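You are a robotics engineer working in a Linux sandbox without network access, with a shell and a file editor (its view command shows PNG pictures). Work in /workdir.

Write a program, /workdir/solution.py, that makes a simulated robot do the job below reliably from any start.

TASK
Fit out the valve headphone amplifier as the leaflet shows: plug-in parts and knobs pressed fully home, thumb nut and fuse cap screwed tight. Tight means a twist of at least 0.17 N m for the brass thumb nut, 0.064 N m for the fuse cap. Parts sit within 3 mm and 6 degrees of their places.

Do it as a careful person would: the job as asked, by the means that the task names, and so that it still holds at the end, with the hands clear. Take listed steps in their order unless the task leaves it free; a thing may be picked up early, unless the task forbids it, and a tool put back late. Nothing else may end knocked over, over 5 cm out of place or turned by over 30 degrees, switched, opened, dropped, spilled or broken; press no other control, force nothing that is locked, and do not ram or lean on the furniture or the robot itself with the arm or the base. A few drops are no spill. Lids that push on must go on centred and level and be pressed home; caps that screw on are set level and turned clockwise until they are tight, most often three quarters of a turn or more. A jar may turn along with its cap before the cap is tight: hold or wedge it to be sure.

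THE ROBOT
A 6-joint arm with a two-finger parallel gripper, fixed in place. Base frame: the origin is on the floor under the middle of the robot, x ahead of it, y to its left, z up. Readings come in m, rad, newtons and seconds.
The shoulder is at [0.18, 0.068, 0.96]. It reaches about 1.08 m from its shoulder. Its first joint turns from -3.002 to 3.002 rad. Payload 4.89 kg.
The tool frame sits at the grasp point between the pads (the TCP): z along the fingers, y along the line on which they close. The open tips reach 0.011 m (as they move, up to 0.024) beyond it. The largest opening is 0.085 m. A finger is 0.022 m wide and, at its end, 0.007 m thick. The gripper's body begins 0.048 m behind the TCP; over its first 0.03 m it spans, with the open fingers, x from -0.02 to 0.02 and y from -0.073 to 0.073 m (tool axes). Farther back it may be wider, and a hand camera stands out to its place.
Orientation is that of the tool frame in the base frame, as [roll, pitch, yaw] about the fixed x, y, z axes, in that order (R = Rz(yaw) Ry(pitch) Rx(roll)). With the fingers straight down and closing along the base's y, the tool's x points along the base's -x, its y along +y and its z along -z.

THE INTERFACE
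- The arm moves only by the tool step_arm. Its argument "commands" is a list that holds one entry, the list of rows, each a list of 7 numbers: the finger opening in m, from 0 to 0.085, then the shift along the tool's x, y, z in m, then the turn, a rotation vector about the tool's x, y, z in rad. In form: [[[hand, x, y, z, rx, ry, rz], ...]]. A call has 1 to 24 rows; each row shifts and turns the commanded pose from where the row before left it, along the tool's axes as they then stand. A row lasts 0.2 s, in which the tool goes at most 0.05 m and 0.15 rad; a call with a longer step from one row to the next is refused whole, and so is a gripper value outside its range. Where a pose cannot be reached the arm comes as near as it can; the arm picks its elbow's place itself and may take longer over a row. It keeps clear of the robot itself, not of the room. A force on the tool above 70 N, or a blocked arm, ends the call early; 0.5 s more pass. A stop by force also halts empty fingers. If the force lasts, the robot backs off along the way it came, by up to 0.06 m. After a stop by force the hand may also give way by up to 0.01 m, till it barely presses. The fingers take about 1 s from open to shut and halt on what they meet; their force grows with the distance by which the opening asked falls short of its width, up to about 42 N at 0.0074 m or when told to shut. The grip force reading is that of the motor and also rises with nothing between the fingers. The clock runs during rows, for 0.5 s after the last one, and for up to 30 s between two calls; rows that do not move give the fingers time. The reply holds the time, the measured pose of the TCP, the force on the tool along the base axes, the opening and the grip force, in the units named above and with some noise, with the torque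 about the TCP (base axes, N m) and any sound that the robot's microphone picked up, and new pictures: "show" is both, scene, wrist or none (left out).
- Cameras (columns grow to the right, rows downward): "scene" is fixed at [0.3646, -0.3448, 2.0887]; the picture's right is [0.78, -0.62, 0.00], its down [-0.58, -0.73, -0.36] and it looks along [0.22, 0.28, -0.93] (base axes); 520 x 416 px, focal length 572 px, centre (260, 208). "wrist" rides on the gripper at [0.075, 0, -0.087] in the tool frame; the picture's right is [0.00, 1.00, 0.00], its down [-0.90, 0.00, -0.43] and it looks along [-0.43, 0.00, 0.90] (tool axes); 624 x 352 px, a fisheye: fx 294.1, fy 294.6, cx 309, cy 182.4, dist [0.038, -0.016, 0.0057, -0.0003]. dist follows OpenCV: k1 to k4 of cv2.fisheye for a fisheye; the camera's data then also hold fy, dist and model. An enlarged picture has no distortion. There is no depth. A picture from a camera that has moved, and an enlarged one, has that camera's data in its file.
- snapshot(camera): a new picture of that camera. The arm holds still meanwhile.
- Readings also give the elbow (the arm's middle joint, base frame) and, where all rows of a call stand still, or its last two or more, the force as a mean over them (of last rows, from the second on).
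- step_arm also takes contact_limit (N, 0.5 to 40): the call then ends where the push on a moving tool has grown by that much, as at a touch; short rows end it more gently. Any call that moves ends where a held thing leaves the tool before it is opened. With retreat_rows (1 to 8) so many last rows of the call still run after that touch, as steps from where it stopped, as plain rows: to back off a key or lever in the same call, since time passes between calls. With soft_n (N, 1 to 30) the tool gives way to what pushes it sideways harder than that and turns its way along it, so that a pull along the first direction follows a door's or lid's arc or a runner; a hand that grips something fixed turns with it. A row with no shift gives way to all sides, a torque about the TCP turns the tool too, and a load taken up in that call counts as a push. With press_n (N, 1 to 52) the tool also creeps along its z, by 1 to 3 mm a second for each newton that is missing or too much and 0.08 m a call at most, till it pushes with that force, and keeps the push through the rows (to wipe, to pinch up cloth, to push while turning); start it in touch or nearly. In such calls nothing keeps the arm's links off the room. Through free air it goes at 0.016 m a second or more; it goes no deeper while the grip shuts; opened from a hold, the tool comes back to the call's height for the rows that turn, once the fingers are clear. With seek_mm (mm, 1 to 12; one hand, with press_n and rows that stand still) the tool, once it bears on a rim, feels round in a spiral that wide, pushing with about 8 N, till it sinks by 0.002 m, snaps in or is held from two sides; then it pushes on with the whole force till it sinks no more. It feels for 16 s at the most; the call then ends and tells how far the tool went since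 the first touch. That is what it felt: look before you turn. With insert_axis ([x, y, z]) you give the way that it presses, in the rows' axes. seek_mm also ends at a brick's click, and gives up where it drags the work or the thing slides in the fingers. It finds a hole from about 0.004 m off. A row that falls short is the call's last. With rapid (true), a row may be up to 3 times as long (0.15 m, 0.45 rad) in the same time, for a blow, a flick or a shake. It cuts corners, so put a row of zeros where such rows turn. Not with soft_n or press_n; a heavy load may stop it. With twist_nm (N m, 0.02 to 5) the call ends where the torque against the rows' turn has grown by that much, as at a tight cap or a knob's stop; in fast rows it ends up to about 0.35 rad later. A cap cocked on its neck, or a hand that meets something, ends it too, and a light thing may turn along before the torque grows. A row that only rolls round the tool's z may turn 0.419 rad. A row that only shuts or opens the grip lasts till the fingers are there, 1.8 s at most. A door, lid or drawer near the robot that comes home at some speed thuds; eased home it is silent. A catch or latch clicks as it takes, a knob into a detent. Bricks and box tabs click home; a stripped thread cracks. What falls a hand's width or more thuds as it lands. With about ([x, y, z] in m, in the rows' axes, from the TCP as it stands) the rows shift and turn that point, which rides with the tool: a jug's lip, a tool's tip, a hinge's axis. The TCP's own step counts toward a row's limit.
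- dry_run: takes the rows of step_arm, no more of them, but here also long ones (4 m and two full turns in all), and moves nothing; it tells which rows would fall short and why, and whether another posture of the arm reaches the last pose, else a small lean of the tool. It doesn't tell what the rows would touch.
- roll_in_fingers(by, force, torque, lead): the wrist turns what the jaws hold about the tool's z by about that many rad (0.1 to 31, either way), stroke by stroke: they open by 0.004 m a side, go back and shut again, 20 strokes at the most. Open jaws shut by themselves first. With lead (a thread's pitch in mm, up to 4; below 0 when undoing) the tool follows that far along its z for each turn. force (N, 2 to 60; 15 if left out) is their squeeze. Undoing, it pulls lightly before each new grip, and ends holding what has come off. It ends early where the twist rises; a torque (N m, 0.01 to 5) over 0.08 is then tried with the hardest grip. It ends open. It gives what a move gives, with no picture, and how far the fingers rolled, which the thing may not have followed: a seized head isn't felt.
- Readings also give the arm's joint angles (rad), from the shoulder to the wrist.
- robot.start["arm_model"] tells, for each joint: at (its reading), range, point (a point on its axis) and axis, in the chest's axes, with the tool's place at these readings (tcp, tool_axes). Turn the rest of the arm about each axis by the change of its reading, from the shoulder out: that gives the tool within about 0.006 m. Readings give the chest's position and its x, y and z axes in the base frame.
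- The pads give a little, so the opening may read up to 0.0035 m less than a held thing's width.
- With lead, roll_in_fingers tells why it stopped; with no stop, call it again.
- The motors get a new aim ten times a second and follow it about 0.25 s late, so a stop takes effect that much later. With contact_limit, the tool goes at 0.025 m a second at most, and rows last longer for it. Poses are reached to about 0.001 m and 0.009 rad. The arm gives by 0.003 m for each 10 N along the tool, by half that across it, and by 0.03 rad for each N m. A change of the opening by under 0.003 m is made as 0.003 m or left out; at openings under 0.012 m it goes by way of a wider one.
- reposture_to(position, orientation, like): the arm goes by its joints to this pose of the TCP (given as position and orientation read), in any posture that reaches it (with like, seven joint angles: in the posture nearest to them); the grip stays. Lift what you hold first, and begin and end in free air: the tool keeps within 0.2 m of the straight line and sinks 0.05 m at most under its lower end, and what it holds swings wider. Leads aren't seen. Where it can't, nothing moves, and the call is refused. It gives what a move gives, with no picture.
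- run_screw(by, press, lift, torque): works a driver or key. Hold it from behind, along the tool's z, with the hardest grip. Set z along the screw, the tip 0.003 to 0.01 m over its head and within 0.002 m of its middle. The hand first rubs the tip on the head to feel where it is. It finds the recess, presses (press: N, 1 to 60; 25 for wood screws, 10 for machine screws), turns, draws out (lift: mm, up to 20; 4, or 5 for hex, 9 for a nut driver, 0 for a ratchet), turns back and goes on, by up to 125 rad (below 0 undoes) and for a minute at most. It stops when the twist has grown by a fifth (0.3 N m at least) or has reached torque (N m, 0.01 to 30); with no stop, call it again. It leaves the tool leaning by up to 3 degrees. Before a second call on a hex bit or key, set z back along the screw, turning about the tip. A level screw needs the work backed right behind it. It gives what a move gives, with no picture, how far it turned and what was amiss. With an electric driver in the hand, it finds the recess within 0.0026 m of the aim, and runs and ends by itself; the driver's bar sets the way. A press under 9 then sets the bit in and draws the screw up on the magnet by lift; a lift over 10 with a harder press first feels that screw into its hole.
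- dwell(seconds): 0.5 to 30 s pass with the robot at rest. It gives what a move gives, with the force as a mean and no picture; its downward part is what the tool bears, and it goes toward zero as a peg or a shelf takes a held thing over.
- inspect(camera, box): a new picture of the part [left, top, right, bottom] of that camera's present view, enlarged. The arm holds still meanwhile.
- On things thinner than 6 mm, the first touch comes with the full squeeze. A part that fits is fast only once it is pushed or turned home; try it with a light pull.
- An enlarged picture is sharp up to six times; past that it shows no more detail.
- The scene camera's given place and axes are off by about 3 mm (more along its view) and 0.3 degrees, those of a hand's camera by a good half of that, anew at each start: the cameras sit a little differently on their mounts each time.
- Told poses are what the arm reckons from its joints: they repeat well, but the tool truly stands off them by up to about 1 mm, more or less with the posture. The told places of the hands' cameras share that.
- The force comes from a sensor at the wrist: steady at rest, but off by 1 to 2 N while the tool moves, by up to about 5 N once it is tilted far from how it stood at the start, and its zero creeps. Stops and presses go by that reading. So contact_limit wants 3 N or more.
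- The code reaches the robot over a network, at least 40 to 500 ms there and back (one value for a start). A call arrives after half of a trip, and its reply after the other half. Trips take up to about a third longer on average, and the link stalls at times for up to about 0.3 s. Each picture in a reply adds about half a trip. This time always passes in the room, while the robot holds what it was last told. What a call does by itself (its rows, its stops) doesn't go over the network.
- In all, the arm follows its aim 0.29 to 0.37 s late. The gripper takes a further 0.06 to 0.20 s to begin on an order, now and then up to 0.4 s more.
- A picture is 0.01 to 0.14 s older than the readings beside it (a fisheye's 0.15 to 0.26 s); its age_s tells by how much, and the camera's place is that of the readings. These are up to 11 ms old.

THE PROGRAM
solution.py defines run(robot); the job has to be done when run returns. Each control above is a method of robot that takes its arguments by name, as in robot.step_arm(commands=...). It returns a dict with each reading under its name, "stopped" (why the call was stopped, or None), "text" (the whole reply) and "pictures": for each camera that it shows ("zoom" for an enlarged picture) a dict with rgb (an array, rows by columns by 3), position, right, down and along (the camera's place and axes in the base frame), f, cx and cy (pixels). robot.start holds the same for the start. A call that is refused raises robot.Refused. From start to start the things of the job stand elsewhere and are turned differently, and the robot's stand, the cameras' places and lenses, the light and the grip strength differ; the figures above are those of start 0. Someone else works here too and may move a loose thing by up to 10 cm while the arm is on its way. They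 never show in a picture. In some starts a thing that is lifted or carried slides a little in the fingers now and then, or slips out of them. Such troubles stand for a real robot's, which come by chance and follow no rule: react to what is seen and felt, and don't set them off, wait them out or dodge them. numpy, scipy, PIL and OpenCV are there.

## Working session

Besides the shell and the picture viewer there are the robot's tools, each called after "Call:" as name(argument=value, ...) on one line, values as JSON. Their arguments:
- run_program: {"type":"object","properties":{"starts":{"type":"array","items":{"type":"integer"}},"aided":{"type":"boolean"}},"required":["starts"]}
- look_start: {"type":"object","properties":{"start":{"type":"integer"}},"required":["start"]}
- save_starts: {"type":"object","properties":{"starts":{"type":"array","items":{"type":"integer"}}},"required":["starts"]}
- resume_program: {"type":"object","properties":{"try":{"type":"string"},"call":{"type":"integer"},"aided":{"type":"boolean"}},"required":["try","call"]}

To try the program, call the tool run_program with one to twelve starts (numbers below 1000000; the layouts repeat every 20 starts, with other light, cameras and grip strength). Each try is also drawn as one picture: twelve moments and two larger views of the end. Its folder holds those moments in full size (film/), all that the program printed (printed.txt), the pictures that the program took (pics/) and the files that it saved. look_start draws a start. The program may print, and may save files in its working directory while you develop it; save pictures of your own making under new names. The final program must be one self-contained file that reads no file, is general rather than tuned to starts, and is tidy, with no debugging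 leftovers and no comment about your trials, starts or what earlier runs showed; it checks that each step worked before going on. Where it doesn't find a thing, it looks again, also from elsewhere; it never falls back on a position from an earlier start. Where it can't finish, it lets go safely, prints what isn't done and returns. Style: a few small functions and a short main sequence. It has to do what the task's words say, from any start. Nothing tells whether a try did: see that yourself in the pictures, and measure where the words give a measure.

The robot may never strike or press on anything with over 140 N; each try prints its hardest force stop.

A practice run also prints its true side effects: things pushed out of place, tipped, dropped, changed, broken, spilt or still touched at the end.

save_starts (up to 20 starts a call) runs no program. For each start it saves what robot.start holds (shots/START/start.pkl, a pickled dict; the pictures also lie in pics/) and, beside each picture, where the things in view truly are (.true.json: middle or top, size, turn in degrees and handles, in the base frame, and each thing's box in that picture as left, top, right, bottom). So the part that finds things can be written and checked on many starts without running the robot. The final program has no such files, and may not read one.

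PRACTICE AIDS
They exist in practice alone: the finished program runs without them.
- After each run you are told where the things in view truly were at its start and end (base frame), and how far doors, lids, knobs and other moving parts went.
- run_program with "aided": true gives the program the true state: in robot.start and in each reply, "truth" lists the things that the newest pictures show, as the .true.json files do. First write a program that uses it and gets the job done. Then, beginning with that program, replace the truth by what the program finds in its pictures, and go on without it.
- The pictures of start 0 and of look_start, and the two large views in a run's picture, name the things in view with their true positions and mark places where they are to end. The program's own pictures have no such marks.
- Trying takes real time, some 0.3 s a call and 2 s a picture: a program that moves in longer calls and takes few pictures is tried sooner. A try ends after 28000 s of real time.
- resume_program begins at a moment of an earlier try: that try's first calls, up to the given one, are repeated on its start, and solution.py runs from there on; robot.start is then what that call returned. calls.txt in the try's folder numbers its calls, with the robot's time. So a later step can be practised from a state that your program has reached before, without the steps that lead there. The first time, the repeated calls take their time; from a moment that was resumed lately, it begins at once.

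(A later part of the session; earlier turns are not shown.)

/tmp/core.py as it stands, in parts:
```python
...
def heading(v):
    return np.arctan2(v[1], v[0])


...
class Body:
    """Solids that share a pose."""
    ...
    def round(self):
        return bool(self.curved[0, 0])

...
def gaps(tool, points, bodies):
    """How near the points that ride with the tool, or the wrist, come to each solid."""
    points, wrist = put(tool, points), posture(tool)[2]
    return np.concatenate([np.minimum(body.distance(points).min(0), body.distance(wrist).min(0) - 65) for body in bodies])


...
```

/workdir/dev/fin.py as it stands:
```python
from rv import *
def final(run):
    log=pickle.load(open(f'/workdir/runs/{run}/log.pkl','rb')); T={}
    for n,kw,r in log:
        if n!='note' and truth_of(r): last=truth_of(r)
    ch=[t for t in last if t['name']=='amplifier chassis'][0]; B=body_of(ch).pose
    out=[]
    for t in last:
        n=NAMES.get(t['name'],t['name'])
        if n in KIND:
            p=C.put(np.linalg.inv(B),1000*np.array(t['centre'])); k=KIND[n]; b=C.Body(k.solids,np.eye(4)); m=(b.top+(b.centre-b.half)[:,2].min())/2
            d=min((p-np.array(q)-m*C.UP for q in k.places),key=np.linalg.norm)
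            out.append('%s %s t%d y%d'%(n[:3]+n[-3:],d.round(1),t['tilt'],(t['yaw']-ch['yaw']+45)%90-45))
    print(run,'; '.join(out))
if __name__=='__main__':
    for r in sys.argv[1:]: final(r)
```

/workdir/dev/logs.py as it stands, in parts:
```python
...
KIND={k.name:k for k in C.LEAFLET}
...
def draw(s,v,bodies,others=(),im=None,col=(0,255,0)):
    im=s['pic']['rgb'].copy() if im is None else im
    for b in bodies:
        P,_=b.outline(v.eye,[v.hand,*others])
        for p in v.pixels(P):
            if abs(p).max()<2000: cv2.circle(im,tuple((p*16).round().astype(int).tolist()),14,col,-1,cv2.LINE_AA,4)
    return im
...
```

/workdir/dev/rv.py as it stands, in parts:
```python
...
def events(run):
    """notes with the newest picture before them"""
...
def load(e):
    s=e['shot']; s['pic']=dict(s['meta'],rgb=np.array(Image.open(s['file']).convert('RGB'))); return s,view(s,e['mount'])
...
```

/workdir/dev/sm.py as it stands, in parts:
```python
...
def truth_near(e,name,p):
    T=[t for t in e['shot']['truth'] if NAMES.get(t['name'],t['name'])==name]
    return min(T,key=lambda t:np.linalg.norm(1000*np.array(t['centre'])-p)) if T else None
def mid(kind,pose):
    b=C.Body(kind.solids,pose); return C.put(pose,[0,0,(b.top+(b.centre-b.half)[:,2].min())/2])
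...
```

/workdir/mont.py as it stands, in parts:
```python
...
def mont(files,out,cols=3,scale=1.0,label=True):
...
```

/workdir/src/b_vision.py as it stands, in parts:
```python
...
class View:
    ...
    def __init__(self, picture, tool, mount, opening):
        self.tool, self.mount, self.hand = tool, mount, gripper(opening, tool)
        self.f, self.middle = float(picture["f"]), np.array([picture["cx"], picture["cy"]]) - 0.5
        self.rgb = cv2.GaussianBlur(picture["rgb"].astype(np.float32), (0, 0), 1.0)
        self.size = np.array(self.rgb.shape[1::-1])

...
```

```bash
cd /workdir/dev; python3 sm.py 015_start51 015_start53 015_start55 015_start57 2>&1 | grep -E "^015|exam|capt?or|!!" | cut -c1-230
```

```text
015_start51
     exam capacitor 0.82 tilt0 T(1,0,-0/0)
 90 captor p 0 see 0.91 d1 T(0,0,-0/0) hand 0.81>0.87 y-0.3 z0.0 T(-0,0,-0/1) ch 0.87 -0.3,0.3,0.2 gap 9.3 gap 6.7 seat 0.2,-0.6,2.5 snap done 0.90>0.91 dz0.4
107 captor p 0 see 0.20 d7 !!it is not where it was
     exam capacitor 0.78 tilt89 T(-1,-0,-1/90)
134 captor p52 see 0.92 d1 T(-1,-1,-1/90) hand 0.79>0.89 y0.5 z-0.6 T(-0,0,-1/1) ch 0.85 -0.0,-0.2,0.2 gap 11.2 gap 6.6 seat -0.2,-0.6,1.2 snap done 0.91>0.96 dz1.2
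015_start53
     exam capacitor 0.83 tilt0 T(-1,-0,-0/0)
 90 captor p 0 see 0.91 d2 T(-0,0,-0/0) hand 0.78>0.85 y-0.6 z0.0 T(0,0,-0/0) ch 0.86 -0.3,-0.1,-0.0 gap 7.0 seat 0.4,-0.0,-0.4 snap done 0.92>0.93 dz0.3
106 captor p 0 see 0.15 d6 !!it is not where it was
     exam capacitor 0.54 tilt92 T(0,0,-1/90)
133 captor p60 see 0.79 d0 T(1,0,-1/90) hand 0.81>0.85 y0.3 z0.5 T(-1,0,-1/2) ch 0.87 0.9,-0.1,0.1 gap 6.7 seat -0.3,-0.1,-2.4 snap done 0.92>0.92 dz0.5
015_start55
     exam capacitor 0.71 tilt0 T(0,-0,-0/0)
 91 captor p 0 see 0.91 d0 T(0,0,-0/0) hand 0.86>0.87 y-0.1 z-0.1 T(0,-0,-0/0) ch 0.84 0.0,0.2,-0.0 gap 12.5 gap 12.5 gap 112.4 !!it does not go in
     exam capacitor 0.71 tilt0 T(0,-1,-1/0)
136 captor p 0 see 0.90 d1 T(1,-1,-0/0) hand 0.87>0.88 y-0.0 z-0.4 T(0,0,-0/0) ch 0.84 0.3,-0.3,0.0 gap 10.7 gap 6.9 seat 0.1,0.1,0.2 snap done 0.89>0.90 dz0.5
154 captor p 0 see 0.12 d7 !!it is not where it was
     exam capacitor 0.49 tilt90 T(1,0,-0/90)
     exam capacitor 0.02 tilt87 T(-104,188,74/0)
     exam capacitor 0.02 tilt86 T(-21,-44,22/0)
     exam capacitor 0.01 tilt91 T(-117,-117,79/0)
     exam capacitor 0.02 tilt89 T(-121,224,37/0)
     exam capacitor 0.01 tilt57 T(-240,239,84/0)
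     exam capacitor 0.48 tilt90 T(1,0,-1/90)
     exam capacitor 0.02 tilt84 T(-104,193,68/0)
     exam capacitor 0.02 tilt93 T(-10,-42,25/0)
     exam capacitor 0.01 tilt32 T(-104,-109,67/0)
     exam capacitor 0.02 tilt87 T(-121,224,37/0)
     exam capacitor 0.01 tilt62 T(-241,241,83/0) !!it is not to be seen
     exam capacitor 0.55 tilt90 T(1,-0,-1/90)
280 captor p52 see 0.90 d1 T(1,0,-1/90) hand 0.84>0.88 y-0.3 z-0.1 T(0,0,-1/0) ch 0.83 -0.3,-0.9,-0.1 gap 11.3 gap 11.1 gap 111.0 !!it does not go in
     exam capacitor 0.44 tilt90 T(1,0,-1/90)
     exam capacitor 0.02 tilt93 T(-129,-41,38/90)
     exam capacitor 0.07 tilt95 T(-15,-5,25/0)
     exam capacitor 0.01 tilt4 T(-191,-128,25/90)
     exam capacitor 0.09 tilt86 T(-164,-37,70/0)
     exam capacitor 0.01 tilt88 T(-135,381,67/0)
     exam capacitor 0.56 tilt89 T(0,-0,-1/90)
366 captor p52 see 0.90 d1 T(1,-0,-1/90) hand 0.87>0.87 y0.1 z-0.1 T(1,0,-1/1) ch 0.84 0.0,-0.4,-0.1 gap 11.6 gap 11.1 gap 105.2 seat -2.2,2.9,1.3 snap done 0.64>0.65 dz2.3
015_start57
     exam capacitor 0.75 tilt89 T(-1,-0,-1/90)
 91 captor p 0 see 0.90 d2 T(-0,-1,-0/0) hand 0.83>0.84 y-0.1 z-0.3 T(0,-1,-0/1) ch 0.87 0.3,-0.1,0.2 gap 7.1 seat -0.1,-0.2,0.2 snap done 0.90>0.92 dz0.2
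107 captor p52 see 0.93 d0 T(-1,-1,-1/90) hand 0.86>0.86 y-0.1 z-0.3 T(-1,-1,-2/1) ch 0.83 0.1,-0.3,-0.2 gap 12.2 gap 11.8 gap 107.7 seat 1.9,4.7,5.6  thumb -1.4,-0.4,0.6 snap done 0.65>0.83 dz7.3
```

```bash
cd /workdir/dev; cat > t17.py <<'E'
from rv import *
from sm import truth_near,mid
ims=[]
for r in ('015_start51','015_start53','015_start55','015_start57'):
    for e in events(r):
        g=e['tag']
        if g=='plan': kind=KIND[e['name']]; grasp=e['grasp']
        if g=='hand' and kind.name=='capacitor' and -grasp[2,2]<0.9:
            P=e['shot']['tool']@e['held']; t=truth_near(e,kind.name,mid(kind,P))
            print(r,e['call'],'yaw err',round((t['yaw']-np.degrees(C.heading(P[:3,0]))+45)%90-45,1),'pins in tool',e['held'][:3,0],'axis',e['held'][:3,2],t)
            s,v=load(e); ims.append(draw(s,v,[C.Body(kind.solids,P)]))
mont(ims,'/tmp/m.png',3,0.7)
E
python3 t17.py
```

```text
015_start51 144 yaw err 0.4 pins in tool [0.62 0.02 0.79] axis [ 0.79 -0.   -0.62] {'name': 'capacitor', 'centre': [0.484, -0.605, 0.854], 'size': [0.025, 0.025, 0.058], 'yaw': -126.0, 'tilt': 1, 'foot_top_z': [0.825, 0.884]}
015_start53 142 yaw err 0.5 pins in tool [0.5  0.01 0.87] axis [ 0.87 -0.   -0.5 ] {'name': 'capacitor', 'centre': [0.622, 0.472, 0.854], 'size': [0.025, 0.025, 0.058], 'yaw': -41.0, 'tilt': 2, 'foot_top_z': [0.825, 0.883]}
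015_start55 289 yaw err 4.3 pins in tool [-0.61  0.08 -0.79] axis [ 0.79 -0.   -0.61] {'name': 'capacitor', 'centre': [0.711, 0.083, 0.853], 'size': [0.025, 0.025, 0.058], 'yaw': -84.0, 'tilt': 0, 'foot_top_z': [0.824, 0.882]}
015_start55 375 yaw err 3.2 pins in tool [-0.61  0.09 -0.78] axis [ 0.79 -0.   -0.62] {'name': 'capacitor', 'centre': [0.712, 0.082, 0.854], 'size': [0.025, 0.025, 0.058], 'yaw': -85.0, 'tilt': 1, 'foot_top_z': [0.824, 0.883]}
015_start57 115 yaw err 3.7 pins in tool [-0.62 -0.07 -0.78] axis [ 0.79 -0.   -0.62] {'name': 'capacitor', 'centre': [0.438, -0.561, 0.852], 'size': [0.025, 0.025, 0.058], 'yaw': -136.0, 'tilt': 1, 'foot_top_z': [0.823, 0.882]}
```

View /tmp/m.png

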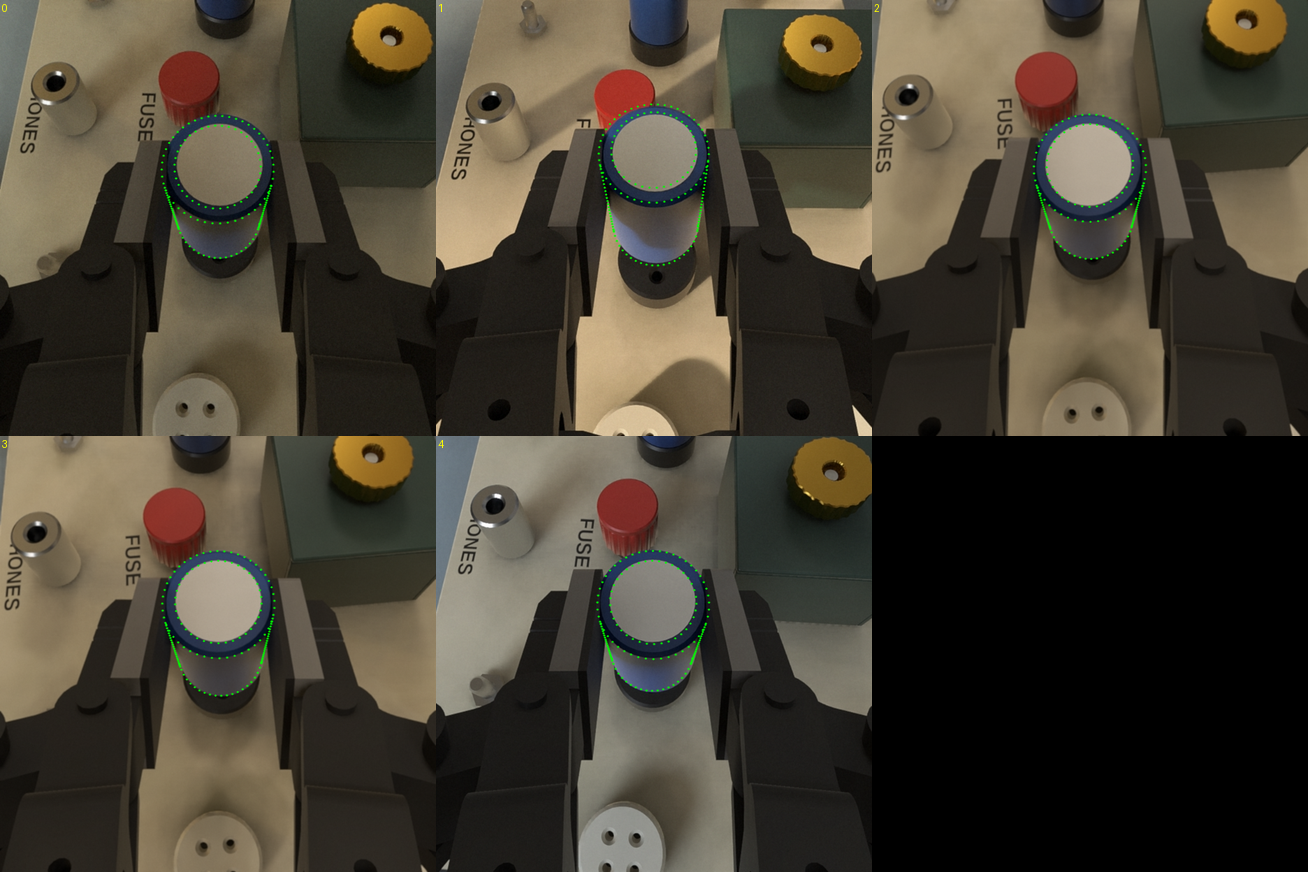

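```bash
cd /workdir/dev; cat > t18.py <<'E'
from rv import *
import collections
R=collections.defaultdict(list); H=collections.defaultdict(list)
for r in sorted(glob.glob('../runs/01[4-9]*/log.pkl')):
    r=r.split('/')[2]
    for e in events(r):
        g=e['tag']
        if g=='plan': name=e['name']; gaps=[]
        if g=='touch': gaps.append(round(e['gap'],1))
        if g=='hand': H[name].append((round(e['after'],2),r[-2:]))
        if g=='seat': R[name].append((gaps,round(e['off'][2],1),'snap' in e['heard'],r[-2:]))
for k,v in R.items():
    print(k,len(v),'first',np.percentile([x[0][0] for x in v],[0,50,100]),'last',np.percentile([x[0][-1] for x in v],[0,50,90,100]),'end',np.percentile([x[1] for x in v],[0,10,50,90,100]),'nosnap',[x for x in v if not x[2]] if KIND[k].push>12 else '', 'hand',sorted(H[k])[:3])
E
python3 t18.py | sed 's/np.float64//g; s/np.float32//g' | cut -c1-500
```

```text
transformer cover 15 first [-0.2  0.4  1.9] last [ -0.2    0.4    1.02 101.1 ] end [-0.2   0.04  0.4   0.76  1.  ] nosnap  hand [((0.86), '76'), ((0.87), '53'), ((0.89), '57')]
thumb nut 14 first [5.4  6.45 7.9 ] last [  5.4    6.45   6.77 106.  ] end [5.3  5.63 6.3  6.7  6.8 ] nosnap  hand [((0.81), '70'), ((0.81), '76'), ((0.82), '48')]
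fuse 14 first [-0.1   0.25 19.9 ] last [-0.1   0.2   0.61  1.  ] end [-0.1   0.03  0.2   0.51  1.  ] nosnap  hand [((0.72), '53'), ((0.75), '51'), ((0.78), '49')]
fuse cap 14 first [3.3  4.15 8.2 ] last [  3.3    4.15  74.94 104.3 ] end [3.3  3.6  4.1  4.47 6.7 ] nosnap  hand [((0.74), '62'), ((0.76), '52'), ((0.77), '55')]
capacitor 28 first [ 6.6   8.65 12.2 ] last [ -1.8    2.65  36.81 107.7 ] end [-2.4  -0.61  0.15  1.23  5.6 ] nosnap [([(12.2), (11.8), (107.7)], (5.6), False, '57')] hand [((0.82), '48'), ((0.82), '66'), ((0.82), '66')]
small valve 27 first [-1.2  9.7 10.9] last [ -1.4   0.7   5.2 107.8] end [-11.6   -1.08   0.1    0.74   6.3 ] nosnap [([(10.5), (10.4), (107.8)], (6.3), False, '76')] hand [((0.51), '79'), ((0.73), '76'), ((0.76), '76')]
valve screen 24 first [-0.3  0.3 15.6] last [ -0.3    0.3    0.57 100.6 ] end [-0.3 -0.1  0.3  0.5  1.1] nosnap  hand [((0.85), '48'), ((0.86), '62'), ((0.87), '66')]
large valve 24 first [ 8.8 10.6 13.6] last [ -1.4    2.5    8.35 112.3 ] end [-1.4  -0.4   0.5   1.44 12.2 ] nosnap [([(13.2), (13.2), (12.8), (112.3)], (12.2), False, '54')] hand [((0.7), '49'), ((0.71), '48'), ((0.71), '62')]
knob 24 first [ 0.5  1.6 12.1] last [0.   1.   1.47 1.7 ] end [-0.1   0.03  1.15  1.67  1.9 ] nosnap [([(11.3), (0.8), (0.8)], (1.0), False, '47'), ([(1.4), (1.2), (1.2)], (1.4), False, '47'), ([(1.3), (1.1), (1.0)], (1.2), False, '48'), ([(1.0), (0.8), (0.7)], (0.9), False, '48'), ([(2.0), (1.8), (1.7)], (1.9), False, '49'), ([(1.2), (1.0), (0.9)], (1.2), False, '49'), ([(10.2), (0.9), (0.9)], (1.1), False, '52'), ([(11.2), (1.1), (1.0)], (1.3), False, '52'), ([(1.3), (1.0), (1.0)], (1.2), Fals
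jack adapter 12 first [16.5 18.4 27.4] last [-8.5  -5.65 16.86 18.1 ] end [-8.5  -7.39 -6.9  -5.61 -5.1 ] nosnap [] hand [((0.78), '51'), ((0.8), '52'), ((0.82), '49')]
```

```bash
cd /workdir/dev; python3 sm.py 015_start51 015_start57 015_start66 015_start79 2>&1 | grep -E "^015|kno|jac|sma|lar" | cut -c1-230; python3 fin.py 015_start51 015_start66
```

```text
015_start51
153 smalve p 0 see 0.87 d1 T(-0,-0,-1/0) hand 0.82>0.84 y0.4 z-0.4 T(-0,1,-0/0) ch 0.87 0.7,-0.3,-0.1 gap 9.7 gap 5.2 seat 0.1,-0.2,-0.1 snap done 0.85>0.85 dz0.1
170 smalve p 0 see 0.84 d1 T(-0,0,-1/0) hand 0.78>0.80 y0.3 z-0.3 T(1,1,-0/0) ch 0.81 -0.3,0.5,-0.0 gap 9.4 gap 5.1 seat 0.0,-0.8,-0.2 snap done 0.78>0.83 dz0.8
219 larlve p 0 see 0.74 d1 T(-1,1,-0/0) hand 0.71>0.76 y1.0 z-0.6 T(0,1,0/0) ch 0.86 0.2,0.1,0.0 gap 10.1 gap 5.7 seat 0.6,-0.5,0.4 snap done 0.79>0.79 dz0.2
236 larlve p 0 see 0.75 d1 T(-0,-0,-0/0) hand 0.70>0.74 y0.6 z-1.1 T(0,0,-1/0) ch 0.78 -0.2,0.3,-0.0 gap 11.2 gap 6.4 seat -0.0,-0.9,0.9 snap done 0.81>0.81 dz0.8
253 knonob p 0 see 0.92 d1 T(-0,0,-0/0) hand 0.76>0.82 y0.4 z-0.1 T(-1,1,0/0) ch 0.80 0.7,-0.1,-0.0 gap 1.2 seat 0.0,-0.6,1.2  thumb -0.0,-0.2,-1.0 snap done 0.86>0.89 dz-0.8
276 knonob p14 see 0.92 d2 T(-0,0,-0/0) hand 0.55>0.88 y0.4 z-0.8 T(-2,0,1/1) ch 0.80 -0.3,-0.2,-0.1 gap 10.4 gap 0.3 seat 0.5,-0.6,0.5  thumb 0.1,-0.3,-1.2 snap done 0.85>0.89 dz-0.4
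301 jacter p 0 see 0.93 d1 T(-1,0,-0/0) hand 0.78>0.78 y0.5 z0.2 T(-1,1,-1/0) ch 0.84 0.3,0.1,-0.1 gap 16.9 seat 0.4,-1.2,-6.9 snap done 0.92>0.94 dz0.3
015_start57
132 smalve p 0 see 0.87 d1 T(-1,-0,-1/0) hand 0.81>0.84 y-0.1 z-0.3 T(-0,-0,-0/0) ch 0.86 -0.8,0.5,0.2 gap 9.3 gap 5.2 seat 0.3,-0.1,0.2 snap done 0.87>0.87 dz-0.5
149 smalve p 0 see 0.87 d0 T(-1,-0,-1/0) hand 0.72>0.83 y-0.3 z-1.2 T(-0,0,-0/0) ch 0.83 0.2,0.4,-0.1 gap 10.3 gap 5.8 seat 0.4,-0.6,0.8 snap done 0.81>0.84 dz0.7
199 larlve p 0 see 0.75 d0 T(-1,-0,-0/0) hand 0.72>0.71 y-0.3 z-0.9 T(-1,-0,0/1) ch 0.87 -0.2,0.7,0.1 gap 11.0 gap 6.6 seat 0.5,-0.4,0.7 snap done 0.76>0.80 dz1.2
216 larlve p 0 see 0.74 d0 T(-0,0,-0/0) hand 0.69>0.71 y-0.3 z-0.2 T(-1,0,-0/0) ch 0.89 -0.2,-0.9,-0.0 gap 10.0 gap 5.2 seat 0.8,0.1,0.1 snap done 0.78>0.80 dz0.2
233 knonob p 0 see 0.91 d1 T(-0,-0,-0/0) hand 0.82>0.83 y-0.2 z-0.1 T(-1,0,-0/0) ch 0.78 -0.0,0.9,0.1 gap 1.2 seat 0.2,-0.2,1.1  thumb 0.4,-0.6,0.1 snap done 0.88>0.87 dz-0.1
256 knonob p 0 see 0.90 d1 T(0,-0,-0/0) hand 0.44>0.79 y-0.2 z-4.4 T(0,-0,4/0) ch 0.80 0.3,-0.1,-0.3 gap 1.7 seat -0.1,0.4,1.7  thumb -0.5,-0.1,-0.0 snap done 0.86>0.90 dz-0.5
279 jacter p 0 see 0.93 d1 T(-0,0,-0/0) hand 0.83>0.83 y-0.2 z-0.3 T(-1,-1,-0/0) ch 0.85 -0.1,0.2,0.2 gap 27.0 gap 12.5 seat 0.2,-1.1,-5.1 snap done 0.93>0.95 dz0.2
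015_start66
136 smalve p 0 see 0.84 d1 T(-0,0,-1/0) hand 0.77>0.79 y-0.2 z-0.5 T(-0,0,-1/0) ch 0.83 -0.8,0.1,0.2 gap 9.7 gap 5.0 seat 0.6,-0.2,-1.0 snap done 0.83>0.84 dz0.5
153 smalve p 0 see 0.86 d1 T(-0,0,-1/0) hand 0.76>0.80 y-0.4 z-0.3 T(-1,-0,-1/0) ch 0.82 0.1,0.3,-0.1 gap 9.5 gap 5.1 seat 0.3,-0.5,-0.6 snap done 0.85>0.86 dz0.2
203 larlve p 0 see 0.77 d0 T(-0,-0,-0/0) hand 0.73>0.74 y-0.2 z-0.1 T(-0,-0,-0/0) ch 0.85 -0.4,0.2,0.0 gap 9.5 gap 5.2 seat 0.6,0.2,-0.1 snap done 0.76>0.80 dz1.7
220 larlve p 0 see 0.73 d0 T(0,-0,-0/0) hand 0.74>0.74 y0.1 z-1.4 T(0,0,-0/0) ch 0.87 0.3,0.2,-0.0 gap 10.8 gap 6.6 seat 0.6,-0.2,1.3 snap done 0.78>0.80 dz2.1
237 knonob p 0 see 0.91 d1 T(1,0,-0/0) hand 0.72>0.82 y-0.3 z-0.9 T(-0,-0,1/0) ch 0.76 0.2,-0.5,0.2 gap 12.1 gap 1.4 seat -0.2,-0.0,1.7  thumb 0.1,0.2,-1.0 snap done 0.85>0.87 dz-0.6
261 knonob p 0 see 0.91 d1 T(-0,-0,-0/0) hand 0.79>0.82 y-0.3 z-0.4 T(-0,-0,0/0) ch 0.79 -0.1,0.1,-0.4 gap 11.6 gap 1.1 seat -0.1,0.0,1.4  thumb -0.0,-0.2,-1.1 snap done 0.86>0.88 dz-0.5
287 jacter p 0 see 0.91 d0 T(0,0,-0/0) hand 0.74>0.83 y-0.4 z0.6 T(-1,0,-0/0) ch 0.82 -0.6,0.2,0.2 gap 16.5 seat 1.5,-0.6,-6.2 snap done 0.82>0.94 dz0.5
015_start79
     exam large valve 0.79 tilt0 T(0,0,-2/0)
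124 smalve p 0 see 0.89 d4 T(-0,-0,-1/0) hand 0.82>0.82 y-0.1 z-0.2 T(-1,1,-1/0) ch 0.86 0.1,-0.2,0.2 gap 10.3 gap 10.0 gap 108.6 !!it does not go in
     exam large valve 0.79 tilt0 T(1,0,-1/0)
     exam small valve 0.79 tilt0 T(0,0,-2/0)
176 smalve p 0 see 0.87 d0 T(0,0,-2/0) hand 0.80>0.83 y-0.3 z0.3 T(0,0,-2/0) ch 0.83 -0.1,0.2,0.0 gap 11.9 gap 11.9 gap 110.7 !!it does not go in
     exam large valve 0.78 tilt0 T(0,-0,-0/0)
     exam small valve 0.81 tilt0 T(0,0,-1/0)
228 smalve p 0 see 0.86 d0 T(0,-0,-1/0) hand 0.83>0.87 y0.2 z-0.4 T(0,0,-1/0) ch 0.88 -0.0,0.0,0.2 gap 11.8 gap 11.8 gap 110.6 !!it does not go in
     exam large valve 0.69 tilt0 T(0,0,-1/0)
     exam small valve 0.77 tilt0 T(0,-0,-2/0)
279 smalve p 0 see 0.86 d0 T(0,0,-2/0) hand 0.79>0.82 y-0.2 z0.5 T(-0,0,-2/0) ch 0.88 -0.2,-0.3,0.1 gap 11.4 gap 11.3 gap 110.1 !!it does not go in
     exam small valve 0.81 tilt0 T(0,-0,-1/0)
324 smalve p 0 see 0.88 d1 T(1,1,-1/0) hand 0.77>0.80 y-0.2 z-0.3 T(1,0,-0/1) ch 0.89 -0.2,-0.7,0.1 gap 11.4 gap 11.1 gap 108.5 !!it does not go in
     exam small valve 0.35 tilt1 T(-0,-0,13/0)
     exam small valve 0.29 tilt178 T(1,-0,-1/0)
     exam small valve 0.43 tilt91 T(-33,-178,8/0)
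     exam small valve 0.17 tilt1 T(-12,-124,-2/0)
     exam small valve 0.09 tilt5 T(-85,1,48/0)
     exam small valve 0.33 tilt90 T(-22,17,53/0)
     exam small valve 0.34 tilt1 T(0,-0,13/0)
     exam small valve 0.37 tilt3 T(-2,8,11/0)
     exam small valve 0.45 tilt90 T(-33,-179,4/0)
     exam small valve 0.10 tilt4 T(-11,-126,-6/0)
     exam small valve 0.11 tilt93 T(-114,1,55/0)
     exam small valve 0.32 tilt92 T(-9,12,59/0)
442 smalve p 0 see 0.57 d1 T(1,0,11/0) hand 0.53>0.51 y0.0 z0.5 T(0,-1,11/1) ch 0.88 -0.1,-0.4,0.1 gap -1.2 seat -0.4,0.8,-11.6 snap done 0.82>0.86 dz0.9 !!it is not to be seen
     exam small valve 0.42 tilt2 T(-1,6,8/0)
     exam small valve 0.15 tilt89 T(-116,316,79/0)
     exam small valve 0.25 tilt87 T(60,56,61/0)
     exam small valve 0.14 tilt65 T(-9,327,68/0)
     exam small valve 0.05 tilt3 T(-75,298,60/0)
     exam small valve 0.10 tilt3 T(1,-8,15/0)
     exam small valve 0.29 tilt178 T(1,-0,-1/0)
     exam small valve 0.15 tilt88 T(-115,314,78/0)
     exam small valve 0.20 tilt90 T(60,44,56/0)
     exam small valve 0.15 tilt65 T(-9,328,69/0)
     exam small valve 0.05 tilt1 T(-73,299,64/0)
     exam small valve 0.09 tilt2 T(1,-8,15/0) !!it is not to be seen
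     exam small valve 0.37 tilt3 T(-2,8,11/0)
     exam small valve 0.47 tilt90 T(-39,161,23/0)
     exam small valve 0.12 tilt89 T(-113,0,57/0)
     exam small valve 0.31 tilt89 T(-23,17,53/0)
     exam small valve 0.19 tilt90 T(-68,31,5/0)
     exam small valve 0.23 tilt2 T(-15,215,16/0)
     exam small valve 0.37 tilt3 T(-2,8,11/0)
     exam small valve 0.45 tilt91 T(-39,161,25/0)
     exam small valve 0.11 tilt88 T(-113,0,55/0)
     exam small valve 0.32 tilt92 T(-11,13,60/0)
     exam small valve 0.25 tilt90 T(-68,32,4/0)
     exam small valve 0.08 tilt4 T(-15,214,16/0)
015_start51 valeen [-1.  -0.2  0.1] t0 y-44; valeen [-0.4  1.4  0.1] t0 y-3; traver [ 0.1  1.4 -0.2] t0 y1; larlve [-0.1 -0.2 -0.2] t0 y0; smalve [ 0.4 -0.4  0.2] t0 y0; captor [ 0.   1.1 -0.3] t0 y0; knonob [ 0.1  1.1 -0.1] t0 y17; larlve [-0.7  1.  -0.2] t0 y0; smalve [-0.4  1.4  0.2] t0 y0; captor [-0.4  0.1 -0.3] t0 y0; knonob [-0.3  0.1 -0.1] t0 y24; thunut [-0.7  0.8  0. ] t0 y-20; fuscap [0.2 0.4 0.2] t0 y0; jacter [ 0.3  0.4 -0.2] t1 y15
015_start66 valeen [0.  0.  0.1] t0 y-31; valeen [0.  0.  0.1] t0 y21; traver [ 0.   0.  -0.2] t0 y0; fususe [0. 0. 0.] t0 y0; larlve [ 0.   0.  -0.2] t0 y0; smalve [0.  0.  0.2] t0 y0; captor [ 0.   1.  -0.3] t0 y0; knonob [-0.   1.  -0.1] t0 y-2; larlve [ 0.   1.  -0.2] t1 y0; smalve [0.  1.  0.2] t0 y0; captor [ 0.   0.  -0.3] t0 y0; knonob [-0.   0.  -0.1] t0 y27; thunut [0. 0. 0.] t0 y-23; fuscap [0.  0.  0.2] t0 y-1; jacter [-0.   1.  -0.2] t1 y30
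```

```bash
cd /workdir/dev; cat > t19.py <<'E'
from rv import *
from sm import truth_near,mid
for r in sorted(glob.glob('../runs/01[2-9]*/log.pkl')+glob.glob('../runs/0[2-9]*/log.pkl')):
    r=r.split('/')[2]; out=[]
    for e in events(r):
        g=e['tag']
        if g=='plan': kind=KIND[e['name']]; grasp=e.get('grasp')
        if g=='hand' and e['shot']['truth']:
            T=e['shot']['tool']; m=mid(kind,T@e['held']); t=truth_near(e,kind.name,m)
            if t is None: continue
            d=T[:3,:3].T@(1000*np.array(t['centre'])-m)
            if np.linalg.norm(d)>2.4 or t['tilt']>2: out.append('%s tooltilt%.0f d%s t%d'%(kind.name,np.degrees(np.arccos(min(1,-T[2,2]))),d.round(1),t['tilt']))
        if g=='trouble' and ('where it was' in e['what'] or 'fingers' in e['what'] or 'left' in e['what']): out.append('!'+e['name']+':'+e['what'][-14:])
    print(r,'; '.join(out))
E
python3 t19.py 2>&1 | cut -c1-330
```

```text
012_start40 !jack adapter:t where it was; !jack adapter:t where it was
012_start42 !jack adapter:t where it was; !jack adapter:t where it was
013_start41 capacitor tooltilt0 d[-0.3  0.2  3.8] t0; capacitor tooltilt1 d[0.  0.6 2.9] t0; valve screen tooltilt1 d[ 0.1 -0.8  2.9] t0; knob tooltilt0 d[-0.1  0.2 -5.2] t0
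013_start43 capacitor tooltilt0 d[ 0.3 -0.6  2.6] t0; valve screen tooltilt1 d[ 0.5 -0.6  3. ] t1
013_start45 !transformer cover:t where it was
013_start46 
014_start47 
014_start48 valve screen tooltilt0 d[-0.5 -0.3  3.9] t0; jack adapter tooltilt1 d[0.3 0.3 3.2] t0
014_start49 
014_start52 
014_start54 capacitor tooltilt1 d[0.7 0.6 7.2] t1
014_start58 
014_start62 !knob:in the fingers; knob tooltilt0 d[-0.4  0.6  5.4] t0
015_start51 !capacitor:t where it was
015_start53 !capacitor:t where it was
015_start55 !capacitor:t where it was
015_start57 knob tooltilt0 d[-0.3  0.2 -3.9] t0
015_start66 
015_start70 !thumb nut:t where it was; !thumb nut:t where it was; thumb nut tooltilt0 d[ 0.8  0.5 -2.2] t1; !thumb nut:t where it was; !thumb nut:t where it was; !thumb nut:t where it was; !thumb nut:t where it was; thumb nut tooltilt0 d[-2.5  0.4  2.4] t2; !thumb nut:t where it was; thumb nut tooltilt0 d[-2.3 -0.5  1.9] t0; !th
015_start76 !transformer cover:in the fingers
015_start79 small valve tooltilt0 d[ -0.9   0.2 -10.9] t1
```

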